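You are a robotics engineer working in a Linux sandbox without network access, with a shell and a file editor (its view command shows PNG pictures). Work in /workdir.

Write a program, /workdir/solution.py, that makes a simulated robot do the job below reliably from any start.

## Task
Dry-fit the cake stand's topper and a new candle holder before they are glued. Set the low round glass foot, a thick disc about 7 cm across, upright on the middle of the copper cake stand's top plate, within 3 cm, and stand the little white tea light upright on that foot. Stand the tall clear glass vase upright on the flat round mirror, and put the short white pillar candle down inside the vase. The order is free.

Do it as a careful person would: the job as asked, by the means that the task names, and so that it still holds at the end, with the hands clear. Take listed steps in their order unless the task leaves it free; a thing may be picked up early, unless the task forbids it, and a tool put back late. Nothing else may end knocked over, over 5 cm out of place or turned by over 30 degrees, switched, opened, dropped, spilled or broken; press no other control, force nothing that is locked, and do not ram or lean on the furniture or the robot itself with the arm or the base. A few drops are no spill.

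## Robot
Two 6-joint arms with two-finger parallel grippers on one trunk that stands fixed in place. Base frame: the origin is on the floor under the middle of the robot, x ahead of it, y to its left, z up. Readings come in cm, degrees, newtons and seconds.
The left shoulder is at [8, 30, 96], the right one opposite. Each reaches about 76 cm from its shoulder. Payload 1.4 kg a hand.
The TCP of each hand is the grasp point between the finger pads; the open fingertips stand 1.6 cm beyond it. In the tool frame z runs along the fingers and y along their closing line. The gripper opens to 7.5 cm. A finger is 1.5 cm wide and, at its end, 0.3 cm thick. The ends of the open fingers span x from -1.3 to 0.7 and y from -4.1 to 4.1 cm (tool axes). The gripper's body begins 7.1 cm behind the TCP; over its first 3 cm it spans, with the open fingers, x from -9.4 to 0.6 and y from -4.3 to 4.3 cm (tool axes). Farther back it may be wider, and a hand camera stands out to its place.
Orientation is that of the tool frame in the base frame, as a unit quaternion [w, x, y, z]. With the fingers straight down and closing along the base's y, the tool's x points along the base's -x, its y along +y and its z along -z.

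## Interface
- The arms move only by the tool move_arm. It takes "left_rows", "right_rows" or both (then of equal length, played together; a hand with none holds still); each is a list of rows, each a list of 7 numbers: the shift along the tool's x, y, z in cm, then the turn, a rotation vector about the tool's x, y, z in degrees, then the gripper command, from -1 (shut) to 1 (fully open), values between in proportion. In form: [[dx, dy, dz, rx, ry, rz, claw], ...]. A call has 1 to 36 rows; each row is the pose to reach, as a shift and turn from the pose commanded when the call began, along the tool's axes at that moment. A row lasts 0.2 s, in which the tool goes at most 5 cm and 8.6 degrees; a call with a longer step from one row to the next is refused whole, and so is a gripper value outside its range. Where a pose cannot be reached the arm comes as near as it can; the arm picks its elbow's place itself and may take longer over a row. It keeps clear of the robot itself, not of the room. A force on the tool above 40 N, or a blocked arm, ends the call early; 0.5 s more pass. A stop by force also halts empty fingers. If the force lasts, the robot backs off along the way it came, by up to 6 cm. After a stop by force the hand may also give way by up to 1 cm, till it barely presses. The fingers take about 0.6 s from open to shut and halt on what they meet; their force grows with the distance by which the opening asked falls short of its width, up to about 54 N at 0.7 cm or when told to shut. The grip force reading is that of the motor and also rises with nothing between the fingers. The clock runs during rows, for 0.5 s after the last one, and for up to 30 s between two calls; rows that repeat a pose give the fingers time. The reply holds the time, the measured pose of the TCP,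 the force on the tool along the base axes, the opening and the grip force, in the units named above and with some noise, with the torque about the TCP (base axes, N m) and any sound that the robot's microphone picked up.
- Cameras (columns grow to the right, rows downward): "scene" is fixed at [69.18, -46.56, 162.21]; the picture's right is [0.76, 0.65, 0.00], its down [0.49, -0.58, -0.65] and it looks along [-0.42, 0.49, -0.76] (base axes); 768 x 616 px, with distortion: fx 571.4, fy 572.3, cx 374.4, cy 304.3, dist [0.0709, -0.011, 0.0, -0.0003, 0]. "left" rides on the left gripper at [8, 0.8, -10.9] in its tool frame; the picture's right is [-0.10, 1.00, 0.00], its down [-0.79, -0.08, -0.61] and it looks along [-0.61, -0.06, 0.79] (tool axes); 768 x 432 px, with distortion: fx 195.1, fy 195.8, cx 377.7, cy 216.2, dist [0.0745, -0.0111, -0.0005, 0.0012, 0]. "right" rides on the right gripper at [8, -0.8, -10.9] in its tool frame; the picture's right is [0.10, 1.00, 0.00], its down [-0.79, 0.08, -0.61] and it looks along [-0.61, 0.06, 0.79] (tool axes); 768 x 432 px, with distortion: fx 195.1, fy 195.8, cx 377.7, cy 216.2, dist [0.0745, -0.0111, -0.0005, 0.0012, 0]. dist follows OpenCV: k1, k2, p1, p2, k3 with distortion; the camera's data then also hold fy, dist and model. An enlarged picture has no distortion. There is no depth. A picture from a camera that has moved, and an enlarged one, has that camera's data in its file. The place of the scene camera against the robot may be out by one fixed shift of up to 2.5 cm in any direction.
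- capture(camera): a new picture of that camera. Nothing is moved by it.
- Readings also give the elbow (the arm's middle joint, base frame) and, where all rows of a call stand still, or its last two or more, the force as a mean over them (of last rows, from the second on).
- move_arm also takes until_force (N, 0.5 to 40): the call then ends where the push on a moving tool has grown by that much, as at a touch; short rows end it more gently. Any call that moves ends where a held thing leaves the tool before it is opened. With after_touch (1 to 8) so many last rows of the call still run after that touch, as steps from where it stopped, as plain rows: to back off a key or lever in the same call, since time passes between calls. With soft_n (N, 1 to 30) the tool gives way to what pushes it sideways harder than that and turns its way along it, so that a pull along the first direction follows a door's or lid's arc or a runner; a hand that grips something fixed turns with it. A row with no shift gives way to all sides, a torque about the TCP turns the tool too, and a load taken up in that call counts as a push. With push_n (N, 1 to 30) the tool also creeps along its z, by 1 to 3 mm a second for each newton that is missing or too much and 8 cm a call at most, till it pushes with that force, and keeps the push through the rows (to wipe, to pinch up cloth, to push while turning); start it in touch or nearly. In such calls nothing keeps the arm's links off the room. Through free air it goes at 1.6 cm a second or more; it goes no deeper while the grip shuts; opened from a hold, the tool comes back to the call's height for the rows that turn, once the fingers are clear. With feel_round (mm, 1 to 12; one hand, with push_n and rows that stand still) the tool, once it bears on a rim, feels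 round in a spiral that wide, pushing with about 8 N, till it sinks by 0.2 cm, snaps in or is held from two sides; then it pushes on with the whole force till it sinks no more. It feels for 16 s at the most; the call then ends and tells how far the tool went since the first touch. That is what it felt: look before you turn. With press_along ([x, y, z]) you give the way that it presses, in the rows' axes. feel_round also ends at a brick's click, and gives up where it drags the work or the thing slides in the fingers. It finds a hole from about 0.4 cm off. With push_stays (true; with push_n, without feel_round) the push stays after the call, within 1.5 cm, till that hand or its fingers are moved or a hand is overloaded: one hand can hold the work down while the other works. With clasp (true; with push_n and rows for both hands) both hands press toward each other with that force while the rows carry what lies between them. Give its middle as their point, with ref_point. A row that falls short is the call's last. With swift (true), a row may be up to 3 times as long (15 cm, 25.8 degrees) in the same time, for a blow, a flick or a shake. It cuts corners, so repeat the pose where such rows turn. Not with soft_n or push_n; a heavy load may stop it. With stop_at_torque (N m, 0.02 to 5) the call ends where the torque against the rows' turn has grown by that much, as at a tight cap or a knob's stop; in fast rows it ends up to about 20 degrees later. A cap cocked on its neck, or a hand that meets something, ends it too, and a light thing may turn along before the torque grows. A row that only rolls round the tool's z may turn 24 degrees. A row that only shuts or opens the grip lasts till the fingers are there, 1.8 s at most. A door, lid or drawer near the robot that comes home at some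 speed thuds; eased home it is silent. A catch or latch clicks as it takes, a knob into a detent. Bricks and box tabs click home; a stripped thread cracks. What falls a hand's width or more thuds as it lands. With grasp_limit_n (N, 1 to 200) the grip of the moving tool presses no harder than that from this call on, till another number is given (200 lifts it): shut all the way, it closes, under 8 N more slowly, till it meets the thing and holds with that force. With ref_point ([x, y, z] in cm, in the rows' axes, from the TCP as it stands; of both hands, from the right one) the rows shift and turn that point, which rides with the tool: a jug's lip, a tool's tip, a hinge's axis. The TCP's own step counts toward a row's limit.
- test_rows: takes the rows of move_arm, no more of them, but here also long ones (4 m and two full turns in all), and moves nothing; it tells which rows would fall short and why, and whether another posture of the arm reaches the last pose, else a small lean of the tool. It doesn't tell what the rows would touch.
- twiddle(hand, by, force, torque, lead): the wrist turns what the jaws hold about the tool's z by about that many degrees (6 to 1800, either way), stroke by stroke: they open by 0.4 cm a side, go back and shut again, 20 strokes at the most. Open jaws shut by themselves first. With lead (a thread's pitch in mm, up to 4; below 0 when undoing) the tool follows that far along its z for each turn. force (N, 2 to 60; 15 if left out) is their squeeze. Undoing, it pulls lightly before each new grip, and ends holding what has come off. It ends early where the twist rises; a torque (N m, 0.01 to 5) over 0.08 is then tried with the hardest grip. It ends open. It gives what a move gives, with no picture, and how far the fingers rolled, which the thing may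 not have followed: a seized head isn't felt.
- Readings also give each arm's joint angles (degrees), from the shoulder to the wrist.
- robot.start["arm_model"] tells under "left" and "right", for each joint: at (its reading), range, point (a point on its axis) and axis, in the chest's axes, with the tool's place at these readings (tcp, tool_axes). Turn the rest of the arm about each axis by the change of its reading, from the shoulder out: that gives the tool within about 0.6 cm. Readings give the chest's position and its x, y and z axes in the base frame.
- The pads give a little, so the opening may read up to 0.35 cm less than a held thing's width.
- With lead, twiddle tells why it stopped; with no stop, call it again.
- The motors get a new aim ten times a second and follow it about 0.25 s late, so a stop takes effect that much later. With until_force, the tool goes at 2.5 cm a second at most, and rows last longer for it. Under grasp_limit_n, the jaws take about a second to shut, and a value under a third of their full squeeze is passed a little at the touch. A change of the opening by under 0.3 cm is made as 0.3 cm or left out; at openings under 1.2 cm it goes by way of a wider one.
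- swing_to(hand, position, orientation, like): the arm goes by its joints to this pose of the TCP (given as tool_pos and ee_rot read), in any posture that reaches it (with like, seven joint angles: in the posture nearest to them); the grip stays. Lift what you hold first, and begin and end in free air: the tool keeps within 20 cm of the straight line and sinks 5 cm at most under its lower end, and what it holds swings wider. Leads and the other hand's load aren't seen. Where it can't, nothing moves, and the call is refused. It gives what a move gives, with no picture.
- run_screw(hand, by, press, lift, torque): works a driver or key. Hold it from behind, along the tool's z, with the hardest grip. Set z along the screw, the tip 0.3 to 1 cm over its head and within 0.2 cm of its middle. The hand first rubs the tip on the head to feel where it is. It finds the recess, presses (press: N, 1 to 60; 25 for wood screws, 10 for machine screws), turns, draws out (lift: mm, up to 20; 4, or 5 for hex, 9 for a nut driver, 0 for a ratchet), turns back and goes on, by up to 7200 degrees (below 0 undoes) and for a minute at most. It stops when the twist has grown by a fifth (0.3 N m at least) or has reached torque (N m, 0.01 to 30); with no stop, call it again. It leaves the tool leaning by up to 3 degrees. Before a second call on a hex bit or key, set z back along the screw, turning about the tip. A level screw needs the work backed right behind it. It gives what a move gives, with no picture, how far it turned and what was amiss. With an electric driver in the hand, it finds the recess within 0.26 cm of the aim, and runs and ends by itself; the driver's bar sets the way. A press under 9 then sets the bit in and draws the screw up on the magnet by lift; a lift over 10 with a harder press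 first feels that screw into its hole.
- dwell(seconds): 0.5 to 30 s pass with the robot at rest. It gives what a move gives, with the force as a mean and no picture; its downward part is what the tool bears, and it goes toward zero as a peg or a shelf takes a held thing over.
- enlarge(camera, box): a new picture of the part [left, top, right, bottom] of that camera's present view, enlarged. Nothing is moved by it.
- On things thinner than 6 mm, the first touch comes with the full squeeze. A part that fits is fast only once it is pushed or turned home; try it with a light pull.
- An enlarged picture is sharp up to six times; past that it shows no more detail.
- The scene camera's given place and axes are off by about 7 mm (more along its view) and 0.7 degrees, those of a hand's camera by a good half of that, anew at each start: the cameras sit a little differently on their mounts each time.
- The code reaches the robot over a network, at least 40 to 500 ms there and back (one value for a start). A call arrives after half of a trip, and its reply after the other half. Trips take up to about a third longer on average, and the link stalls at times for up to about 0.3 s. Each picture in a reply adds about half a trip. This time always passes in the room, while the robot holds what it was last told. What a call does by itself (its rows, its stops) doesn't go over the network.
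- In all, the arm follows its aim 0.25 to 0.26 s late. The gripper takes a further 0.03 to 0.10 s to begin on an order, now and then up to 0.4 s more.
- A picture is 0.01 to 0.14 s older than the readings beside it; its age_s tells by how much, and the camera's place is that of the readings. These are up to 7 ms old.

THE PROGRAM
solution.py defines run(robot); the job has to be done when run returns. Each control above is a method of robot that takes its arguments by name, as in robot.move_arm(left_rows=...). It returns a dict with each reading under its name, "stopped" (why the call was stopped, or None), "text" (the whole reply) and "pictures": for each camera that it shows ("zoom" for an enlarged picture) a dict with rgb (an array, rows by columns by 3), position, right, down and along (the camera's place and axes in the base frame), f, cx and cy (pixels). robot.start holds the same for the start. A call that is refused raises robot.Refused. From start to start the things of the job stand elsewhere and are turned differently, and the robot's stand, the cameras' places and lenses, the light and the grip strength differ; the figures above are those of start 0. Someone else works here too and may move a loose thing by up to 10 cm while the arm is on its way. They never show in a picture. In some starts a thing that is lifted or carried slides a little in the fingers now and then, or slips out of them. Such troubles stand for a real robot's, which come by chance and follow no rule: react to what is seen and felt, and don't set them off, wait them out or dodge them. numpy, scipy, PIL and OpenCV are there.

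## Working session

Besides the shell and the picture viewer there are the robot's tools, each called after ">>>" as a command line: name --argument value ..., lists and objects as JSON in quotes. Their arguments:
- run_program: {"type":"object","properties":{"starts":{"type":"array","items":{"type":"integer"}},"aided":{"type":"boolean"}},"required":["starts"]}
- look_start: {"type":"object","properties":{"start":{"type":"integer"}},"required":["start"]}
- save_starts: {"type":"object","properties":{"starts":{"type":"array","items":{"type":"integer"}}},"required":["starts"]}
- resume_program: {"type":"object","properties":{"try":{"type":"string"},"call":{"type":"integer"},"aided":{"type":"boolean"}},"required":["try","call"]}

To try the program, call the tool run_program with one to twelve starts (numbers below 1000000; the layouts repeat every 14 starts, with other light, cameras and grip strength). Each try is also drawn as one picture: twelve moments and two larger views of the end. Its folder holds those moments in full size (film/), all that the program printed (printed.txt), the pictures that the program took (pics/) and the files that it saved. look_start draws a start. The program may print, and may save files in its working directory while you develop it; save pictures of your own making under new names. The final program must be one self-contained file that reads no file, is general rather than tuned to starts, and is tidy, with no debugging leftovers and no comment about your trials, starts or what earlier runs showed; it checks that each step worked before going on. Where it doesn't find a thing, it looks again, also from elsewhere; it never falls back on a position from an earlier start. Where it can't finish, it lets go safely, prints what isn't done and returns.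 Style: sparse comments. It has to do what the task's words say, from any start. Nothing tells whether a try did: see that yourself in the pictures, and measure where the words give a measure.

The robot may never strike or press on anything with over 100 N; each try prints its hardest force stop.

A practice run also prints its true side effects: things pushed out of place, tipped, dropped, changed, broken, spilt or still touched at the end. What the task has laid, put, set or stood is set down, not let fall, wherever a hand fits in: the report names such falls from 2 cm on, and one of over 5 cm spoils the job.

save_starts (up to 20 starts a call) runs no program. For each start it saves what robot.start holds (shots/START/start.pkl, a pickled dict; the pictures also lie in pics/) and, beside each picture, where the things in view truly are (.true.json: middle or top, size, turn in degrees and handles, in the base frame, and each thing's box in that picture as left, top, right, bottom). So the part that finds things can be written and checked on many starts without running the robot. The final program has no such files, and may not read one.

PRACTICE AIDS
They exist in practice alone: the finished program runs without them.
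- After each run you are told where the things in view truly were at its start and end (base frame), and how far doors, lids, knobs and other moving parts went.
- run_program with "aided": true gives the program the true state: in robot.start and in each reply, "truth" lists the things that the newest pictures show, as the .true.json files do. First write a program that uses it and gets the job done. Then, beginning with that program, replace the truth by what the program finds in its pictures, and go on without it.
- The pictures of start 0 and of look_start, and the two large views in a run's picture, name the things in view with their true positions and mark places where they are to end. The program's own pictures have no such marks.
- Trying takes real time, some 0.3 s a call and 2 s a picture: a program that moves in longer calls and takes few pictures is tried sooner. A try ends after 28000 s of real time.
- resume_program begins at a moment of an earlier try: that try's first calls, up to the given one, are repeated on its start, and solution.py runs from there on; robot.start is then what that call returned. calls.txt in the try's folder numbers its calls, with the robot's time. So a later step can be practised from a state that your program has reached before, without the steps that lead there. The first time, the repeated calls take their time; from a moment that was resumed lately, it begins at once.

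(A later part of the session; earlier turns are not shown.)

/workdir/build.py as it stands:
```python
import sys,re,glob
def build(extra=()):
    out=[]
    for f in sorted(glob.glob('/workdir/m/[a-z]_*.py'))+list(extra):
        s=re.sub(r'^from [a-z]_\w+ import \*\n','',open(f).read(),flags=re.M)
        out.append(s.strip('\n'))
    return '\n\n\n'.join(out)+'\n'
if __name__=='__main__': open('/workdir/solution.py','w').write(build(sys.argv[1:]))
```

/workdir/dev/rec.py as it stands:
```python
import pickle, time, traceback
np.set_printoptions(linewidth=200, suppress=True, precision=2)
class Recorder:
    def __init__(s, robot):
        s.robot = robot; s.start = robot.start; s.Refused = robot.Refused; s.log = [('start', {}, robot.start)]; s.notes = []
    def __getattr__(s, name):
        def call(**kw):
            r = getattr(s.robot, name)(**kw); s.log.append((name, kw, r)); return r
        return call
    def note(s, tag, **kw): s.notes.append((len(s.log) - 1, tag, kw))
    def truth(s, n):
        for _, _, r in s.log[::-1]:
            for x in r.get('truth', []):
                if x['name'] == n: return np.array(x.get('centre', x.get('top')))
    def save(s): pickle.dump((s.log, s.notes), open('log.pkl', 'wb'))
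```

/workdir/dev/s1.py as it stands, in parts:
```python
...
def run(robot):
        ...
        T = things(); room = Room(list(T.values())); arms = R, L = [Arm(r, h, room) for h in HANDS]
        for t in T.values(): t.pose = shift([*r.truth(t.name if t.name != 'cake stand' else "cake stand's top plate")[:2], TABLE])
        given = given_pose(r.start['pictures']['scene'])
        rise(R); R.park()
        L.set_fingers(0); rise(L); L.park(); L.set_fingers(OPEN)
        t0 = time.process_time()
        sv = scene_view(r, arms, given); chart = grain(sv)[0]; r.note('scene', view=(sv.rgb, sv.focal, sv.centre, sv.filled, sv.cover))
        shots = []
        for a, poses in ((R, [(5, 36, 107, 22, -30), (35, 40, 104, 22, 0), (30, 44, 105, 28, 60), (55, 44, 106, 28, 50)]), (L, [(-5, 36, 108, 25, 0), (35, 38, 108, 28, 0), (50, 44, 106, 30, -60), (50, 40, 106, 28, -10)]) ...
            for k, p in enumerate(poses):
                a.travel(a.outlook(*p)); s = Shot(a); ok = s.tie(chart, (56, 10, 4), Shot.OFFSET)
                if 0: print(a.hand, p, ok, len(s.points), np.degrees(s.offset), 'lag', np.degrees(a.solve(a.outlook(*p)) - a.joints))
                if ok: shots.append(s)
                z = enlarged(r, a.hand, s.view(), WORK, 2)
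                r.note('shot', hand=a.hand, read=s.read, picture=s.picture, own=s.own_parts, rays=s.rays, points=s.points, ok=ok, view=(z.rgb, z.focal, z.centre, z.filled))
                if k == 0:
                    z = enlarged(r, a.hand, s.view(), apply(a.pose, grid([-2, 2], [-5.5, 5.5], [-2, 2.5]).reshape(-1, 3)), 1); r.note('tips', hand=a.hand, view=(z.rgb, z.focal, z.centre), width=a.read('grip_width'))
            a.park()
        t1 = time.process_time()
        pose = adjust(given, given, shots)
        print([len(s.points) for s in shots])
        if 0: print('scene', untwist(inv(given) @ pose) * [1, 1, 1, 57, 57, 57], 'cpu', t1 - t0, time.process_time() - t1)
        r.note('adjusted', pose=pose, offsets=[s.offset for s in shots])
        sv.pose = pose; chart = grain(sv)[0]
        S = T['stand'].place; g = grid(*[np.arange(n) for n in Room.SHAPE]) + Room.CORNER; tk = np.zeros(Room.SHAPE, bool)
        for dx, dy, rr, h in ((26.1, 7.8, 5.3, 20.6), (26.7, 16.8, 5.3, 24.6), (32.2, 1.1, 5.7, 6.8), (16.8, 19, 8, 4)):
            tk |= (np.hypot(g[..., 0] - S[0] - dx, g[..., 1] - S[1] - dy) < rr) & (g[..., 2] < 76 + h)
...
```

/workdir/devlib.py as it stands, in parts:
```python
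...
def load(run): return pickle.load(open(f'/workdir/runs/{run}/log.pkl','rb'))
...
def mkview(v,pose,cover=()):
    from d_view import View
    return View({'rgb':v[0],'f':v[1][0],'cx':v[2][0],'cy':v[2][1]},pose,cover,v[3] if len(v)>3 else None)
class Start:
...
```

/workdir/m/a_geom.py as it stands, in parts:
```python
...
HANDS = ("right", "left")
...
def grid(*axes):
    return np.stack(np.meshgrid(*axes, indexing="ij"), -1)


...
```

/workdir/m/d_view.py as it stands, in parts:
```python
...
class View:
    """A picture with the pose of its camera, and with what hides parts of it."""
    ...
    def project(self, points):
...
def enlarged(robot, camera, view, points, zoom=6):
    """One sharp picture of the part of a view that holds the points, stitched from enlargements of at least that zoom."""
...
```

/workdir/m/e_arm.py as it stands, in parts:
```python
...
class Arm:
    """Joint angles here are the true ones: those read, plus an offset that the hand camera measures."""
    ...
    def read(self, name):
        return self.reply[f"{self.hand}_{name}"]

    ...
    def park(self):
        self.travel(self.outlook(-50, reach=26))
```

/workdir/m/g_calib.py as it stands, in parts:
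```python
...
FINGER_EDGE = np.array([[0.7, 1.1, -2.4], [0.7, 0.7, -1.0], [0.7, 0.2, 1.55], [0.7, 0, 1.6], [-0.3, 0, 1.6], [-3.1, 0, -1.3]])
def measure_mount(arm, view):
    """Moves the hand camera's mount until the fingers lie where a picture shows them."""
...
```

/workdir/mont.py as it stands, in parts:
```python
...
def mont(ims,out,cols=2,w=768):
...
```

View /workdir/start0/pics/000_scene.png

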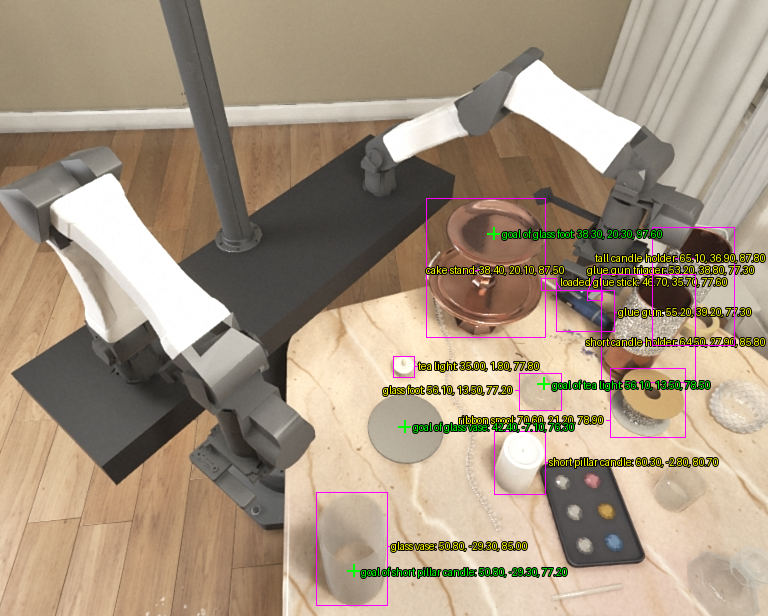

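```bash
cd /workdir && ls runs | tail -20; ls v | tail -30; cat t.py | head -50; cat mont.py; cat tplan.py; cat shots/0/pics/*scene*.true.json | head -c 2500
```

```text
002_start0
003_start0
004_start4
005_start4
006_start4
007_start2
008_start2
008_start8
009_start11
010_start0
011_start2
012_start0
012_start1
012_start3
012_start4
012_start5
012_start6
012_start7
013_start5
013_start7
a.png
b.png
g2.png
g8.png
hand.png
m0.png
m1.png
m2.png
m3.png
ref.png
s2.png
s8.png
from devlib import *
from g_calib import *
import g_calib
from mont import mont
ims=[];M=[]
for run in sorted(glob.glob('runs/012_*')):
    log,notes=load(run[5:])
    for i,t,k in notes:
        if t=='tips':
            a=Arm(Start(log),k['hand'],None); a.reply={k['hand']+'_grip_width':k['width']}; v=mkview(k['view'],a.given_mount); im=v.rgb[...,::-1].copy(); im=(255*(im/255)**.6).astype(np.uint8); h=k['width']/2
            m,s=measure_mount(a,v); print(run,k['hand'],m,'%.2f'%s); M.append(m)
            for sg in (1,-1):
                P=(FINGER_EDGE+[0,h,0])*[1,sg,1]-m
                cv2.polylines(im,[(v.project(P)*16).astype(np.int32)],False,(0,255,0),1,cv2.LINE_AA,4)
            ims.append(im)
print(np.mean(M,0),np.std(M,0))
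mont(ims[:4],'v/a.png',2,768)
import sys,cv2,numpy as np
def mont(ims,out,cols=2,w=768):
    ims=[cv2.imread(i) if isinstance(i,str) else i for i in ims]
    ims=[cv2.resize(i,(w,int(i.shape[0]*w/i.shape[1])),interpolation=cv2.INTER_AREA if w<i.shape[1] else cv2.INTER_LINEAR) for i in ims]
    rows=[]
    for k in range(0,len(ims),cols):
        a=ims[k:k+cols]; h=max(i.shape[0] for i in a)
        a=[np.pad(i,((0,h-i.shape[0]),(0,0),(0,0))) for i in a]+[np.zeros((h,w,3),np.uint8)]*(cols-len(a))
        rows.append(np.hstack(a))
    cv2.imwrite(out,np.vstack(rows))
if __name__=='__main__':
    mont(sys.argv[4:],sys.argv[1],int(sys.argv[2]),int(sys.argv[3]))
from devlib import *
from f_plan import *
import time
def world(i):
    L=layout(i)
    T=dict(stand=Thing('cake stand',[(4.4,0,21),(10.2,9.5,11),(8.1,21,22.9)],21.6),mirror=Thing('round mirror',[(6.35,0,.3)],.3),
     foot=Thing('glass foot',[(3.6,0,1.7),(2.2,1.7,2.45)],2.45),light=Thing('tea light',[(1.9,0,1.7),(.5,1.7,3.6)]),vase=Thing('glass vase',[(4.1,0,18)],.9),candle=Thing('short pillar candle',[(2.9,0,9.4)]))
    for t in T.values(): t.pose=shift([*L[t.name][:2],76])
    room=Room(list(T.values())); S=T['stand'].place
    g=grid(*[np.arange(n) for n in Room.SHAPE])+Room.CORNER; tk=np.zeros(Room.SHAPE,bool)
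    for dx,dy,r,h in ((26.1,7.8,5.3,20.6),(26.7,16.8,5.3,24.6),(32.2,1.1,5.7,6.8),(16.8,19,8,4)):
        tk|=(np.hypot(g[...,0]-S[0]-dx,g[...,1]-S[1]-dy)<r)&(g[...,2]<76+h)
    room.set_clutter(tk)
    return T,room
G=dict(foot=Grip((0,0,1.3),[(0,0,.8)],20,7.5,(6,7.4)),light=Grip((0,0,1.3),[(0,0,.8)],20,6.2,(3,4.2)),vase=Grip((-1.2,0,-1.2),[(0,3.95,17.7),(0,-3.95,17.7)],20,3.4,(.2,1)),candle=Grip((0,0,1.3),[(0,0,8.6)],20,7.5,(5,6),rise=3))
if __name__=='__main__':
  for i in range(14):
    T,room=world(i); r=Stub(i); arms=[Arm(r,h,room) for h in HANDS]; t0=time.time(); print('--',i)
    for n,m in (('foot','stand'),('light','foot'),('vase','mirror'),('candle','vase')):
        th,su,g=T[n],T[m],G[n]; dest=su.place+Z*su.seat; rise=3.5
        if n=='candle': dest=dest+Z*7.2; rise=11.5
        txt=''
        for a in arms:
            best=[]; pk=[]
            for k,(tool,c) in enumerate(g.choices()):
                c1=stance_costs(a,th.pose@HEADINGS@tool,g.rise,g.opening,[th]); c2=stance_costs(a,shift(dest)@HEADINGS@tool,rise,g.opening,[th,su,T['stand'] if n=='light' else None],[th])
                best.append((c+c1.min()+c2.min(),k%13*5,c1.argmin()*10,c2.argmin()*10,c1.min(),c2.min())); pk.append(c1.min()+c)
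            b=min(best); txt+=f' | {a.hand[0]} {b[0]:5.1f} p{b[1]:2d} h{b[2]:3d}>{b[3]:3d} ({b[4]:.1f},{b[5]:.1f}) pick {min(pk):.1f}'
        print(f'{n:6s}',txt); th.pose=shift(dest)
    print('t',time.time()-t0)
{"time_s": 0.0, "things": [{"name": "glass foot", "centre": [56.1, 13.5, 77.2], "size": [7.2, 7.2, 2.4], "yaw": -151.0, "tilt": 0, "foot_top_z": [76.0, 78.5], "box": [519, 373, 561, 410]}, {"name": "cake stand's top plate", "top": [38.3, 20.3, 97.6], "size": [8.0, 8.0], "yaw": -45.0}, {"name": "tea light", "centre": [35.0, 1.8, 77.8], "size": [3.8, 3.8, 3.6], "yaw": -157.0, "tilt": 0, "foot_top_z": [76.0, 79.6], "box": [393, 356, 414, 377]}, {"name": "glass foot's top", "top": [56.1, 13.5, 78.5], "size": [4.0, 4.0], "yaw": -151.0}, {"name": "glass vase", "centre": [50.8, -29.3, 85.0], "size": [8.2, 8.2, 18.0], "yaw": 124.0, "tilt": 0, "foot_top_z": [76.0, 94.0], "box": [316, 492, 387, 605]}, {"name": "round mirror", "top": [42.4, -7.1, 76.3], "size": [8.4, 8.4], "yaw": -45.0}, {"name": "short pillar candle", "centre": [60.3, -2.8, 80.7], "size": [5.8, 5.8, 9.4], "yaw": 132.0, "tilt": 0, "foot_top_z": [76.0, 85.4], "box": [494, 431, 545, 494]}, {"name": "glue gun switch", "centre": [50.2, 37.4, 79.0], "handles": [[50.2, 37.4, 79.2]], "moves": "slides", "axis": [0.99, -0.16, -0.01], "now": 0.6, "shut_open": [0.0, 0.6]}, {"name": "loaded glue stick", "centre": [46.7, 35.7, 77.6], "moves": "slides", "axis": [0.99, -0.16, -0.01], "now": 0.0, "shut_open": [0.0, 9.6], "box": [541, 278, 556, 290]}, {"name": "glue gun", "centre": [55.2, 39.2, 77.3], "size": [13.8, 12.5, 3.0], "yaw": -9.0, "tilt": 4, "foot_top_z": [75.4, 79.2], "box": [556, 290, 614, 331]}, {"name": "glue gun trigger", "centre": [53.2, 38.8, 77.3], "handles": [[54.0, 39.8, 77.2]], "moves": "turns", "axis":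 [0.02, 0.06, 1.0], "pivot": [52.8, 36.3, 77.5], "now": -0.0, "shut_open": [0.0, 17.0], "box": [587, 291, 602, 300]}, {"name": "cake stand", "centre": [38.4, 20.1, 87.5], "size": [20.2, 20.6, 22.9], "yaw": -45.0, "tilt": 0, "foot_top_z": [76.0, 98.9], "box": [426, 198, 545, 337]}, {"name": "short candle holder", "centre": [64.5, 27.9, 85.8], "size": [8.6, 8.6, 19.6], "yaw": -25.0, "tilt": 0, "foot_top_z": [76.0, 95.6], "box": [601, 274, 695, 382]}, {"name": "wire stand", "centre": [59.3, 35.8, 77.4], "handles": [[60.9, 35.8, 77.4]], "moves": "turns", "axis": [0.02, 0.06, 1.0], "pivot": [57.3, 35.4, 77.4], "now": -0.0, "shut_open": [0.0, 75.0]}, {"name": "tall candle holder", "centre": [65.1, 36.9, 87.8], "size": [8.7, 8.7, 23.6], "yaw": -5.0, "tilt": 0, "foot_top_z": [76.0, 99.6], "box": [652, 227, 734, 345]}, {"name": "ribbon spool", "centre": [70.6, 21.2, 78.9], "size": [9.4, 9.4, 5.8], "yaw": -4
```

```bash
cd /workdir && python3 - <<'E'
s=open('dev/s1.py').read()
old=s[s.index("                if k == 0:\n"):s.index("            a.park()\n        t1")]
new="""                if 1:
                    z = enlarged(r, a.hand, View(s.picture, a.given_mount), grid([-3, 3], [-6, 6], [-2.5, 3]).reshape(-1, 3), 1); r.note('tips', hand=a.hand, view=(z.rgb, z.focal, z.centre), width=a.read('grip_width'))
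"""
s=s.replace(old,new)
s=s.replace("[(-5, 36, 108, 25, 0), (35, 38, 108, 28, 0)","[(15, 36, 108, 25, -30), (35, 38, 108, 28, 0)")
open('dev/s1.py','w').write(s)
E
python3 build.py dev/rec.py dev/s1.py
```

```text
(no output)
```

>>> run_program --starts '[2,8,9,10,11,12,13]' --aided true

```text
start 2: the program ran to its end; ended at 166 s after 107 calls; force stops 0; side effects: none; picture: runs/014_start2/film.png
truly, at the start (base frame, cm): glass foot middle [54.5, 6.9, 77.2], turned -6.0 degrees; cake stand's top plate top [38.5, 20.3, 97.6], turned -46.0 degrees; tea light middle [29.1, -3.8, 77.8], turned 120.0 degrees; glass foot's top top [54.5, 6.9, 78.5], turned -6.0 degrees; glass vase middle [47.2, -23.5, 85.0], turned 8.0 degrees; round mirror top [42.4, -7.1, 76.3], turned -45.0 degrees; short pillar candle middle [64.3, -7.7, 80.7], turned -53.0 degrees; cake stand middle [38.5, 20.1, 87.5], turned -46.0 degrees; loaded glue stick middle [46.7, 35.7, 77.6], slid to 0.0 (shut 0.0, open 9.6); glue gun switch middle [50.2, 37.4, 79.0], slid to 0.6 (shut 0.0, open 0.6); glue gun middle [55.2, 39.2, 77.3], turned -9.0 degrees; glue gun trigger middle [53.2, 38.8, 77.3], turned to -0.0 degrees (shut 0.0, open 17.0); wire stand middle [59.3, 35.8, 77.4], turned to -0.0 degrees (shut 0.0, open 75.0); short candle holder middle [64.5, 27.9, 85.8], turned -25.0 degrees; bead trim middle [41.9, 7.0, 77.2]; tall candle holder middle [65.1, 36.9, 87.8], turned -5.0 degrees
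truly, at the end (base frame, cm): glass foot middle [54.5, 6.9, 77.2], turned -6.0 degrees; cake stand's top plate top [38.5, 20.3, 97.6], turned -46.0 degrees; tea light middle [29.1, -3.8, 77.8], turned 120.0 degrees; glass foot's top top [54.5, 6.9, 78.5], turned -6.0 degrees; glass vase middle [47.2, -23.5, 85.0], turned 8.0 degrees; round mirror top [42.4, -7.1, 76.3], turned -45.0 degrees; short pillar candle middle [64.3, -7.7, 80.7], turned -53.0 degrees; cake stand middle [38.5, 20.1, 87.5], turned -46.0 degrees; bead trim middle [41.9, 7.0, 77.2]; loaded glue stick middle [46.7, 35.7, 77.6], slid to 0.0 (shut 0.0, open 9.6); glue gun switch middle [50.2, 37.4, 79.0], slid to 0.6 (shut 0.0, open 0.6); short candle holder middle [64.5, 27.9, 85.8], turned -25.0 degrees; glue gun middle [55.2, 39.2, 77.3], turned -9.0 degrees; tall candle holder middle [65.1, 36.9, 87.8], turned -5.0 degrees; glue gun trigger middle [53.2, 38.8, 77.3], turned to -0.0 degrees (shut 0.0, open 17.0); wire stand middle [59.3, 35.8, 77.4], turned to -0.0 degrees (shut 0.0, open 75.0)
truly, parts that move: loaded glue stick slides from 0 (shut) to 96 (open) mm: 0 at the start, 0 to 0 on the way, 0 at the end; glue gun switch slides from 0 (shut) to 6 (open) mm: 6 at the start, 6 to 6 on the way, 6 at the end; glue gun trigger turns from 0 (shut) to 17 (open) degrees: -0 at the start, -0 to -0 on the way, -0 at the end; wire stand turns from 0 (shut) to 75 (open) degrees: -0 at the start, -0 to -0 on the way, -0 at the end
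[267, 197, 179, 123, 37, 86, 150, 121]
vase r 0.0 True 192 e 0.17 0.17 corr [0.26 0.33 0.18] 
mirror l 0.0 True 135 e 0.77 0.62 corr [ 0.6   0.58 -0.4 ] 
candle r 0.4 True 80 e 0.49 0.20 corr [-0.23 -0.47 -0.17] 
foot l 0.4 True 89 e 0.20 0.20 corr [-0.46 -0.49  0.43] 
light r 0.0 True 61 e 0.15 0.15 corr [ 0.66 -0.4   0.02] 
stand l 0.0 True 64 e 0.02 0.02 corr [ 0.34 -0.45  0.11]

start 8: the program ran to its end; ended at 156 s after 101 calls; force stops 0; side effects: none; picture: runs/014_start8/film.png
truly, at the start (base frame, cm): glass foot middle [59.9, 12.1, 77.2], turned 42.0 degrees; cake stand's top plate top [41.9, 16.8, 97.6], turned -45.0 degrees; tea light middle [32.4, -6.6, 77.8], turned 97.0 degrees; glass foot's top top [59.9, 12.1, 78.5], turned 42.0 degrees; glass vase middle [62.6, -26.2, 85.0], turned -97.0 degrees; round mirror top [46.0, -10.6, 76.3], turned -45.0 degrees; short pillar candle middle [62.2, -1.4, 80.7], turned -45.0 degrees; cake stand middle [41.9, 16.6, 87.5], turned -45.0 degrees; loaded glue stick middle [50.2, 32.2, 77.6], slid to 0.0 (shut 0.0, open 9.6); round mirror middle [46.0, -10.6, 76.1], turned -45.0 degrees; glue gun middle [58.7, 35.7, 77.3], turned -9.0 degrees; glue gun trigger middle [56.8, 35.2, 77.3], turned to -0.0 degrees (shut 0.0, open 17.0); bead trim middle [45.4, 3.5, 77.2]; wire stand middle [62.9, 32.2, 77.4], turned to -0.0 degrees (shut 0.0, open 75.0); short candle holder middle [68.0, 24.4, 85.8], turned -25.0 degrees; tall candle holder middle [68.6, 33.4, 87.8], turned -5.0 degrees
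truly, at the end (base frame, cm): glass foot middle [59.9, 12.1, 77.2], turned 42.0 degrees; cake stand's top plate top [41.9, 16.8, 97.6], turned -45.0 degrees; tea light middle [32.4, -6.6, 77.8], turned 97.0 degrees; glass foot's top top [59.9, 12.1, 78.5], turned 42.0 degrees; glass vase middle [62.6, -26.2, 85.0], turned -97.0 degrees; round mirror top [46.0, -10.6, 76.3], turned -45.0 degrees; short pillar candle middle [63.8, 5.4, 80.7], turned -41.0 degrees; cake stand middle [41.9, 16.6, 87.5], turned -45.0 degrees; bead trim middle [45.4, 3.5, 77.2]; loaded glue stick middle [50.2, 32.2, 77.6], slid to 0.0 (shut 0.0, open 9.6); glue gun switch middle [53.8, 33.8, 79.0], slid to 0.6 (shut 0.0, open 0.6); short candle holder middle [68.0, 24.4, 85.8], turned -25.0 degrees; glue gun middle [58.7, 35.7, 77.3], turned -9.0 degrees; tall candle holder middle [68.6, 33.4, 87.8], turned -5.0 degrees; glue gun trigger middle [56.8, 35.2, 77.3], turned to -0.0 degrees (shut 0.0, open 17.0); wire stand middle [62.9, 32.2, 77.4], turned to -0.0 degrees (shut 0.0, open 75.0)
truly, parts that move: loaded glue stick slides from 0 (shut) to 96 (open) mm: 0 at the start, 0 to 0 on the way, 0 at the end; glue gun trigger turns from 0 (shut) to 17 (open) degrees: -0 at the start, -0 to -0 on the way, -0 at the end; wire stand turns from 0 (shut) to 75 (open) degrees: -0 at the start, -0 to -0 on the way, -0 at the end; glue gun switch slides from 0 (shut) to 6 (open) mm: 6 at the start, 6 to 6 on the way, 6 at the end
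[278, 196, 229, 121, 27, 125, 179, 139]
vase r 1.4 True 71 e 0.22 0.22 corr [-0.13 -0.04 -0.02] 
mirror r 0.0 True 195 e 0.26 0.09 corr [ 0.17 -0.03  0.04] 
candle r 0.4 True 80 e 0.17 0.17 corr [-0.31  0.07 -0.08] MOVED
foot l 6.0 False 7 e 0.48 0.18 corr [0. 0. 0.] 
light r 0.0 True 97 e 0.14 0.14 corr [0.59 0.18 0.09] 
stand l 0.0 True 75 e 0.10 0.10 corr [-0.03 -0.16  0.12]

start 9: the program ran to its end; ended at 116 s after 97 calls; force stops 0; side effects: none; picture: runs/014_start9/film.png
truly, at the start (base frame, cm): glass foot middle [53.5, 11.9, 77.2], turned -52.0 degrees; cake stand's top plate top [35.4, 17.0, 97.6], turned -54.0 degrees; tea light middle [32.3, -3.9, 77.8], turned -157.0 degrees; glass foot's top top [53.5, 11.9, 78.5], turned -52.0 degrees; glass vase middle [52.5, -30.5, 85.0], turned -160.0 degrees; round mirror top [38.9, -10.6, 76.3], turned -45.0 degrees; short pillar candle middle [50.6, 2.0, 80.7], turned 41.0 degrees; loaded glue stick middle [43.2, 32.2, 77.6], slid to 0.0 (shut 0.0, open 9.6); glue gun switch middle [46.7, 33.8, 79.0], slid to 0.6 (shut 0.0, open 0.6); cake stand middle [35.4, 16.8, 87.5], turned -54.0 degrees; glue gun middle [51.6, 35.7, 77.3], turned -9.0 degrees; glue gun trigger middle [49.7, 35.2, 77.3], turned to -0.0 degrees (shut 0.0, open 17.0); wire stand middle [55.8, 32.2, 77.4], turned to -0.0 degrees (shut 0.0, open 75.0); tall candle holder middle [61.5, 33.4, 87.8], turned -5.0 degrees; short candle holder middle [60.9, 24.4, 85.8], turned -25.0 degrees; round mirror middle [38.9, -10.6, 76.1], turned -45.0 degrees
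truly, at the end (base frame, cm): glass foot middle [53.5, 11.9, 77.2], turned -52.0 degrees; cake stand's top plate top [35.4, 17.0, 97.6], turned -54.0 degrees; tea light middle [32.3, -3.9, 77.8], turned -157.0 degrees; glass foot's top top [53.5, 11.9, 78.5], turned -52.0 degrees; glass vase middle [52.5, -30.5, 85.0], turned -160.0 degrees; round mirror top [38.9, -10.6, 76.3], turned -45.0 degrees; short pillar candle middle [50.6, 2.0, 80.7], turned 41.0 degrees; cake stand middle [35.4, 16.8, 87.5], turned -54.0 degrees; bead trim middle [38.6, 3.8, 77.2]; loaded glue stick middle [43.2, 32.2, 77.6], slid to 0.0 (shut 0.0, open 9.6); glue gun switch middle [46.7, 33.8, 79.0], slid to 0.6 (shut 0.0, open 0.6); short candle holder middle [60.9, 24.4, 85.8], turned -25.0 degrees; glue gun middle [51.6, 35.7, 77.3], turned -9.0 degrees; glue gun trigger middle [49.7, 35.2, 77.3], turned to -0.0 degrees (shut 0.0, open 17.0); tall candle holder middle [61.5, 33.4, 87.8], turned -5.0 degrees; wire stand middle [55.8, 32.2, 77.4], turned to -0.0 degrees (shut 0.0, open 75.0)
truly, parts that move: loaded glue stick slides from 0 (shut) to 96 (open) mm: 0 at the start, 0 to 0 on the way, 0 at the end; glue gun switch slides from 0 (shut) to 6 (open) mm: 6 at the start, 6 to 6 on the way, 6 at the end; glue gun trigger turns from 0 (shut) to 17 (open) degrees: -0 at the start, -0 to -0 on the way, -0 at the end; wire stand turns from 0 (shut) to 75 (open) degrees: -0 at the start, -0 to -0 on the way, -0 at the end
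[196, 159, 196, 100, 121, 183, 152]
vase r 0.0 True 114 e 0.21 0.21 corr [-0.25  0.22  0.03] 
mirror r 0.0 True 178 e 0.21 0.21 corr [ 0.52 -0.26  0.05] 
candle r 0.0 True 85 e 0.24 0.24 corr [-0.22 -0.09 -0.27] 
foot l 2.9 True 31 e 0.21 0.21 corr [0.2  0.1  0.38] 
light l 0.4 True 75 e 0.16 0.16 corr [-0.18  0.22 -0.3 ] 
stand l 0.0 True 88 e 0.26 0.10 corr [ 0.19 -0.31 -0.03]

start 10: the program ran to its end; ended at 147 s after 107 calls; force stops 0; side effects: none; picture: runs/014_start10/film.png
truly, at the start (base frame, cm): glass foot middle [63.6, 11.3, 77.2], turned -30.0 degrees; cake stand's top plate top [38.3, 20.3, 97.6], turned -45.0 degrees; tea light middle [31.9, -4.3, 77.8], turned -87.0 degrees; glass foot's top top [63.6, 11.3, 78.5], turned -30.0 degrees; glass vase middle [54.0, -30.0, 85.0], turned 34.0 degrees; round mirror top [42.4, -7.1, 76.3], turned -45.0 degrees; short pillar candle middle [53.5, 4.9, 80.7], turned -27.0 degrees; cake stand middle [38.4, 20.1, 87.5], turned -45.0 degrees; loaded glue stick middle [46.7, 35.7, 77.6], slid to 0.0 (shut 0.0, open 9.6); glue gun middle [55.2, 39.2, 77.3], turned -9.0 degrees; glue gun trigger middle [53.2, 38.8, 77.3], turned to -0.0 degrees (shut 0.0, open 17.0); wire stand middle [59.3, 35.8, 77.4], turned to -0.0 degrees (shut 0.0, open 75.0); short candle holder middle [64.5, 27.9, 85.8], turned -25.0 degrees; tall candle holder middle [65.1, 36.9, 87.8], turned -5.0 degrees; bead trim middle [41.9, 7.0, 77.2]; round mirror middle [42.4, -7.1, 76.1], turned -45.0 degrees
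truly, at the end (base frame, cm): glass foot middle [63.6, 11.3, 77.2], turned -30.0 degrees; cake stand's top plate top [38.3, 20.3, 97.6], turned -45.0 degrees; tea light middle [31.9, -4.3, 77.8], turned -87.0 degrees; glass foot's top top [63.6, 11.3, 78.5], turned -30.0 degrees; glass vase middle [54.0, -30.0, 85.0], turned 34.0 degrees; round mirror top [42.4, -7.1, 76.3], turned -45.0 degrees; short pillar candle middle [53.5, 4.9, 80.7], turned -27.0 degrees; cake stand middle [38.4, 20.1, 87.5], turned -45.0 degrees; bead trim middle [41.9, 7.0, 77.2]; loaded glue stick middle [46.7, 35.7, 77.6], slid to 0.0 (shut 0.0, open 9.6); glue gun switch middle [50.2, 37.4, 79.0], slid to 0.6 (shut 0.0, open 0.6); short candle holder middle [64.5, 27.9, 85.8], turned -25.0 degrees; glue gun middle [55.2, 39.2, 77.3], turned -9.0 degrees; glue gun trigger middle [53.2, 38.8, 77.3], turned to -0.0 degrees (shut 0.0, open 17.0); tall candle holder middle [65.1, 36.9, 87.8], turned -5.0 degrees; wire stand middle [59.3, 35.8, 77.4], turned to -0.0 degrees (shut 0.0, open 75.0)
truly, parts that move: loaded glue stick slides from 0 (shut) to 96 (open) mm: 0 at the start, 0 to 0 on the way, 0 at the end; glue gun trigger turns from 0 (shut) to 17 (open) degrees: -0 at the start, -0 to -0 on the way, -0 at the end; wire stand turns from 0 (shut) to 75 (open) degrees: -0 at the start, -0 to -0 on the way, -0 at the end; glue gun switch slides from 0 (shut) to 6 (open) mm: 6 at the start, 6 to 6 on the way, 6 at the end
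[282, 205, 215, 134, 34, 126, 179, 150]
vase r 0.0 True 151 e 0.29 0.21 corr [0.06 0.42 0.01] 
mirror l 0.0 True 175 e 0.05 0.05 corr [ 0.13 -0.    0.1 ] 
candle r 0.0 True 86 e 0.40 0.13 corr [ 0.05 -0.79 -0.16] 
foot l 5.6 True 43 e 0.31 0.09 corr [-0.33 -0.28  0.15] 
light l 0.1 True 81 e 0.14 0.14 corr [ 0.35 -0.2  -0.04] 
stand l 0.0 True 68 e 0.09 0.09 corr [-0.26 -0.31 -0.16]

start 11: the program ran to its end; ended at 161 s after 98 calls; force stops 0; side effects: none; picture: runs/014_start11/film.png
truly, at the start (base frame, cm): glass foot middle [52.1, 9.7, 77.2], turned 174.0 degrees; cake stand's top plate top [34.8, 16.8, 97.6], turned -45.0 degrees; tea light middle [32.0, -4.5, 77.8], turned -91.0 degrees; glass foot's top top [52.1, 9.7, 78.5], turned 174.0 degrees; glass vase middle [48.9, -29.6, 85.0], turned -95.0 degrees; round mirror top [38.9, -10.6, 76.3], turned -45.0 degrees; short pillar candle middle [55.2, -1.4, 80.7], turned -45.0 degrees; loaded glue stick middle [43.2, 32.2, 77.6], slid to 0.0 (shut 0.0, open 9.6); glue gun switch middle [46.7, 33.8, 79.0], slid to 0.6 (shut 0.0, open 0.6); cake stand middle [34.9, 16.6, 87.5], turned -45.0 degrees; glue gun middle [51.6, 35.7, 77.3], turned -9.0 degrees; glue gun trigger middle [49.7, 35.2, 77.3], turned to -0.0 degrees (shut 0.0, open 17.0); wire stand middle [55.8, 32.2, 77.4], turned to -0.0 degrees (shut 0.0, open 75.0); tall candle holder middle [61.5, 33.4, 87.8], turned -5.0 degrees; short candle holder middle [60.9, 24.4, 85.8], turned -25.0 degrees; round mirror middle [38.9, -10.6, 76.1], turned -45.0 degrees
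truly, at the end (base frame, cm): glass foot middle [52.1, 9.7, 77.2], turned 174.0 degrees; cake stand's top plate top [34.8, 16.8, 97.6], turned -45.0 degrees; tea light middle [32.0, -4.5, 77.8], turned -91.0 degrees; glass foot's top top [52.1, 9.7, 78.5], turned 174.0 degrees; glass vase middle [48.9, -29.6, 85.0], turned -95.0 degrees; round mirror top [38.9, -10.6, 76.3], turned -45.0 degrees; short pillar candle middle [55.2, -1.4, 80.7], turned -45.0 degrees; cake stand middle [34.9, 16.6, 87.5], turned -45.0 degrees; bead trim middle [38.3, 3.5, 77.2]; loaded glue stick middle [43.2, 32.2, 77.6], slid to 0.0 (shut 0.0, open 9.6); glue gun switch middle [46.7, 33.8, 79.0], slid to 0.6 (shut 0.0, open 0.6); short candle holder middle [60.9, 24.4, 85.8], turned -25.0 degrees; glue gun middle [51.6, 35.7, 77.3], turned -9.0 degrees; tall candle holder middle [61.5, 33.4, 87.8], turned -5.0 degrees; glue gun trigger middle [49.7, 35.2, 77.3], turned to -0.0 degrees (shut 0.0, open 17.0); wire stand middle [55.8, 32.2, 77.4], turned to -0.0 degrees (shut 0.0, open 75.0)
truly, parts that move: loaded glue stick slides from 0 (shut) to 96 (open) mm: 0 at the start, 0 to 0 on the way, 0 at the end; glue gun switch slides from 0 (shut) to 6 (open) mm: 6 at the start, 6 to 6 on the way, 6 at the end; glue gun trigger turns from 0 (shut) to 17 (open) degrees: -0 at the start, -0 to -0 on the way, -0 at the end; wire stand turns from 0 (shut) to 75 (open) degrees: -0 at the start, -0 to -0 on the way, -0 at the end
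[237, 206, 197, 139, 28, 108, 207, 152]
vase r 0.0 True 160 e 0.11 0.11 corr [0.08 0.04 0.12] 
mirror r 0.0 True 204 e 0.24 0.24 corr [ 0.22 -0.16 -0.1 ] 
candle r 0.0 True 110 e 0.19 0.19 corr [-0.27  0.05 -0.03] 
foot l 1.7 True 38 e 0.45 0.12 corr [ 0.28 -0.07  0.23] 
light l 0.4 True 88 e 0.36 0.14 corr [ 0.13  0.2  -0.41] 
stand l 0.0 True 74 e 0.18 0.18 corr [-0.32 -0.14  0.07]

start 12: the program ran to its end; ended at 154 s after 101 calls; force stops 0; side effects: none; picture: runs/014_start12/film.png
truly, at the start (base frame, cm): glass foot middle [52.0, 9.6, 77.2], turned -115.0 degrees; cake stand's top plate top [38.3, 20.3, 97.6], turned -45.0 degrees; tea light middle [36.8, 1.5, 77.8], turned -33.0 degrees; glass foot's top top [52.0, 9.6, 78.5], turned -115.0 degrees; glass vase middle [49.8, -26.6, 85.0], turned 61.0 degrees; round mirror top [42.4, -7.1, 76.3], turned -45.0 degrees; short pillar candle middle [58.7, 2.1, 80.7], turned -45.0 degrees; cake stand middle [38.4, 20.1, 87.5], turned -45.0 degrees; loaded glue stick middle [46.7, 35.7, 77.6], slid to 0.0 (shut 0.0, open 9.6); glue gun middle [55.2, 39.2, 77.3], turned -9.0 degrees; glue gun trigger middle [53.2, 38.8, 77.3], turned to -0.0 degrees (shut 0.0, open 17.0); wire stand middle [59.3, 35.8, 77.4], turned to -0.0 degrees (shut 0.0, open 75.0); short candle holder middle [64.5, 27.9, 85.8], turned -25.0 degrees; bead trim middle [41.9, 7.0, 77.2]; tall candle holder middle [65.1, 36.9, 87.8], turned -5.0 degrees; round mirror middle [42.4, -7.1, 76.1], turned -45.0 degrees
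truly, at the end (base frame, cm): glass foot middle [52.0, 9.6, 77.2], turned -115.0 degrees; cake stand's top plate top [38.3, 20.3, 97.6], turned -45.0 degrees; tea light middle [36.8, 1.5, 77.8], turned -33.0 degrees; glass foot's top top [52.0, 9.6, 78.5], turned -115.0 degrees; glass vase middle [49.8, -26.6, 85.0], turned 61.0 degrees; round mirror top [42.4, -7.1, 76.3], turned -45.0 degrees; short pillar candle middle [58.7, 2.1, 80.7], turned -45.0 degrees; cake stand middle [38.4, 20.1, 87.5], turned -45.0 degrees; bead trim middle [41.9, 7.0, 77.2]; loaded glue stick middle [46.7, 35.7, 77.6], slid to 0.0 (shut 0.0, open 9.6); glue gun switch middle [50.2, 37.4, 79.0], slid to 0.6 (shut 0.0, open 0.6); short candle holder middle [64.5, 27.9, 85.8], turned -25.0 degrees; glue gun middle [55.2, 39.2, 77.3], turned -9.0 degrees; tall candle holder middle [65.1, 36.9, 87.8], turned -5.0 degrees; glue gun trigger middle [53.2, 38.8, 77.3], turned to -0.0 degrees (shut 0.0, open 17.0); wire stand middle [59.3, 35.8, 77.4], turned to -0.0 degrees (shut 0.0, open 75.0)
truly, parts that move: loaded glue stick slides from 0 (shut) to 96 (open) mm: 0 at the start, 0 to 0 on the way, 0 at the end; glue gun trigger turns from 0 (shut) to 17 (open) degrees: -0 at the start, -0 to -0 on the way, -0 at the end; wire stand turns from 0 (shut) to 75 (open) degrees: -0 at the start, -0 to -0 on the way, -0 at the end; glue gun switch slides from 0 (shut) to 6 (open) mm: 6 at the start, 6 to 6 on the way, 6 at the end
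[206, 172, 178, 145, 32, 127, 183, 159]
vase r 0.0 True 116 e 0.17 0.17 corr [-0.08  0.06  0.28] 
mirror l 0.0 True 167 e 0.15 0.15 corr [-0.09  0.15 -0.19] 
candle l 0.2 True 79 e 0.20 0.20 corr [ 0.07 -0.16  0.29] 
foot r 5.0 True 32 e 0.10 0.10 corr [ 0.61 -0.71 -0.41] 
light l 1.5 True 102 e 0.22 0.22 corr [ 0.35 -0.02 -0.13] 
stand l 0.0 True 80 e 0.11 0.11 corr [-0.29 -0.32 -0.11]

start 13: the program ran to its end; ended at 123 s after 104 calls; force stops 0; side effects: none; picture: runs/014_start13/film.png
truly, at the start (base frame, cm): glass foot middle [58.6, 10.0, 77.2], turned -110.0 degrees; cake stand's top plate top [41.9, 16.8, 97.6], turned -45.0 degrees; tea light middle [38.2, -0.4, 77.8], turned 12.0 degrees; glass foot's top top [58.6, 10.0, 78.5], turned -110.0 degrees; glass vase middle [55.6, -22.7, 85.0], turned -63.0 degrees; round mirror top [46.0, -10.6, 76.3], turned -45.0 degrees; short pillar candle middle [65.5, 2.8, 80.7], turned 45.0 degrees; cake stand middle [41.9, 16.6, 87.5], turned -45.0 degrees; loaded glue stick middle [50.2, 32.2, 77.6], slid to 0.0 (shut 0.0, open 9.6); round mirror middle [46.0, -10.6, 76.1], turned -45.0 degrees; glue gun middle [58.7, 35.7, 77.3], turned -9.0 degrees; glue gun trigger middle [56.8, 35.2, 77.3], turned to -0.0 degrees (shut 0.0, open 17.0); bead trim middle [45.4, 3.5, 77.2]; wire stand middle [62.9, 32.2, 77.4], turned to -0.0 degrees (shut 0.0, open 75.0); short candle holder middle [68.0, 24.4, 85.8], turned -25.0 degrees; tall candle holder middle [68.6, 33.4, 87.8], turned -5.0 degrees
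truly, at the end (base frame, cm): glass foot middle [58.6, 10.0, 77.2], turned -110.0 degrees; cake stand's top plate top [41.9, 16.8, 97.6], turned -45.0 degrees; tea light middle [38.2, -0.4, 77.8], turned 12.0 degrees; glass foot's top top [58.6, 10.0, 78.5], turned -110.0 degrees; glass vase middle [55.6, -22.7, 85.0], turned -63.0 degrees; round mirror top [46.0, -10.6, 76.3], turned -45.0 degrees; short pillar candle middle [68.1, 9.7, 80.7], turned 43.0 degrees; cake stand middle [41.9, 16.6, 87.5], turned -45.0 degrees; bead trim middle [45.4, 3.5, 77.2]; loaded glue stick middle [50.2, 32.2, 77.6], slid to 0.0 (shut 0.0, open 9.6); glue gun switch middle [53.8, 33.8, 79.0], slid to 0.6 (shut 0.0, open 0.6); short candle holder middle [68.0, 24.4, 85.8], turned -25.0 degrees; glue gun middle [58.7, 35.7, 77.3], turned -9.0 degrees; tall candle holder middle [68.6, 33.4, 87.8], turned -5.0 degrees; glue gun trigger middle [56.8, 35.2, 77.3], turned to -0.0 degrees (shut 0.0, open 17.0); wire stand middle [62.9, 32.2, 77.4], turned to -0.0 degrees (shut 0.0, open 75.0)
truly, parts that move: loaded glue stick slides from 0 (shut) to 96 (open) mm: 0 at the start, 0 to 0 on the way, 0 at the end; glue gun trigger turns from 0 (shut) to 17 (open) degrees: -0 at the start, -0 to -0 on the way, -0 at the end; wire stand turns from 0 (shut) to 75 (open) degrees: -0 at the start, -0 to -0 on the way, -0 at the end; glue gun switch slides from 0 (shut) to 6 (open) mm: 6 at the start, 6 to 6 on the way, 6 at the end
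[245, 140, 210, 146, 32, 121, 178, 158]
vase r 0.0 True 121 e 0.41 0.36 corr [-0.56  0.37 -0.19] 
mirror r 0.0 True 135 e 0.34 0.15 corr [ 0.74 -0.17  0.18] 
candle r 1.8 False 0 e 0.33 0.24 corr [0. 0. 0.] MOVED
foot r 5.6 False 17 e 0.37 0.19 corr [0. 0. 0.] 
light r 0.8 True 81 e 0.18 0.18 corr [ 0.48 -0.1   0.09] 
stand l 0.0 True 70 e 0.07 0.07 corr [ 0.04 -0.12  0.1 ]
```

```bash
cd /workdir && cat > t.py <<'E'
from devlib import *
from g_calib import *
from mont import mont
ims=[]
for run in sorted(glob.glob('runs/014_*')):
    log,notes=load(run[5:]); out={h:[] for h in HANDS}
    for i,t,k in notes:
        if t=='tips':
            a=Arm(Start(log),k['hand'],None); a.reply={k['hand']+'_grip_width':k['width']}; v=mkview(k['view'],a.given_mount); im=v.rgb[...,::-1].copy(); im=(255*(im/255)**.6).astype(np.uint8); h=k['width']/2
            m,s=measure_mount(a,v); out[k['hand']].append(f'{m} {s:.2f}')
            for sg in (1,-1):
                P=(FINGER_EDGE+[0,h,0])*[1,sg,1]-m
                cv2.polylines(im,[(v.project(P)*16).astype(np.int32)],False,(0,255,0),1,cv2.LINE_AA,4)
            ims.append(im)
    for h in HANDS: print(run[-3:],h[0],' | '.join(out[h]))
mont(ims[:8],'v/a.png',2,640)
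E
python3 t.py
```

```text
t10 r [ 0.27  0.24 -0.31] 0.46 | [ 0.3   0.24 -0.26] 0.37 | [ 0.28  0.24 -0.29] 0.45 | [ 0.3   0.23 -0.3 ] 0.44
t10 l [-0.06  0.15  0.28] 0.33 | [-0.04  0.13  0.24] 0.47 | [-0.05  0.15  0.27] 0.44 | [-0.04  0.13  0.28] 0.40
t11 r [ 0.24 -0.21 -0.17] 0.47 | [ 0.26 -0.2  -0.17] 0.40 | [ 0.24 -0.2  -0.19] 0.45 | [ 0.25 -0.21 -0.17] 0.40
t11 l [ 0.03 -0.12  0.52] 0.39 | [ 0.02 -0.13  0.48] 0.43 | [-0.01 -0.12  0.58] 0.48 | [ 0.02 -0.11  0.65] 0.42
t12 r [ 0.43 -0.48 -0.11] 0.48 | [ 0.49 -0.47 -0.04] 0.35 | [ 0.44 -0.49 -0.15] 0.46 | [ 0.45 -0.48 -0.21] 0.41
t12 l [ 0.29 -0.04 -0.2 ] 0.32 | [-0.19 -0.29  0.7 ] 0.45 | [-0.18 -0.3   0.65] 0.45 | [-0.14 -0.31  0.53] 0.40
t13 r [0.44 0.12 0.32] 0.53 | [0.47 0.13 0.24] 0.38 | [0.44 0.11 0.25] 0.45 | [0.46 0.12 0.25] 0.41
t13 l [ 0.62  0.17 -0.52] 0.35 | [ 0.58  0.16 -0.45] 0.41 | [ 0.59  0.17 -0.52] 0.46 | [ 0.59  0.16 -0.46] 0.39
rt2 r [ 0.3   0.03 -0.31] 0.46 | [ 0.33  0.02 -0.27] 0.38 | [ 0.29  0.02 -0.21] 0.46 | [ 0.29  0.02 -0.29] 0.42
rt2 l [ 0.28  0.35 -0.64] 0.33 | [ 0.3   0.33 -0.62] 0.49 | [ 0.27  0.33 -0.5 ] 0.44 | [ 0.3   0.32 -0.58] 0.39
rt8 r [ 0.06 -0.06 -0.11] 0.46 | [ 0.07 -0.06 -0.11] 0.41 | [ 0.05 -0.06 -0.07] 0.43 | [ 0.05 -0.06 -0.04] 0.42
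rt8 l [0.18 0.36 0.03] 0.32 | [0.18 0.35 0.02] 0.47 | [ 0.17  0.36 -0.04] 0.45 | [0.19 0.35 0.04] 0.43
rt9 r [ 0.76 -0.31 -0.64] 0.48 | [ 0.75 -0.33 -0.71] 0.37 | [ 0.73 -0.33 -0.68] 0.46 | [ 0.73 -0.31 -0.61] 0.42
rt9 l [-0.48 -0.03  0.28] 0.35 | [-0.5  -0.04  0.33] 0.47 | [-0.48 -0.03  0.29] 0.44 | [-0.47 -0.05  0.25] 0.45
```

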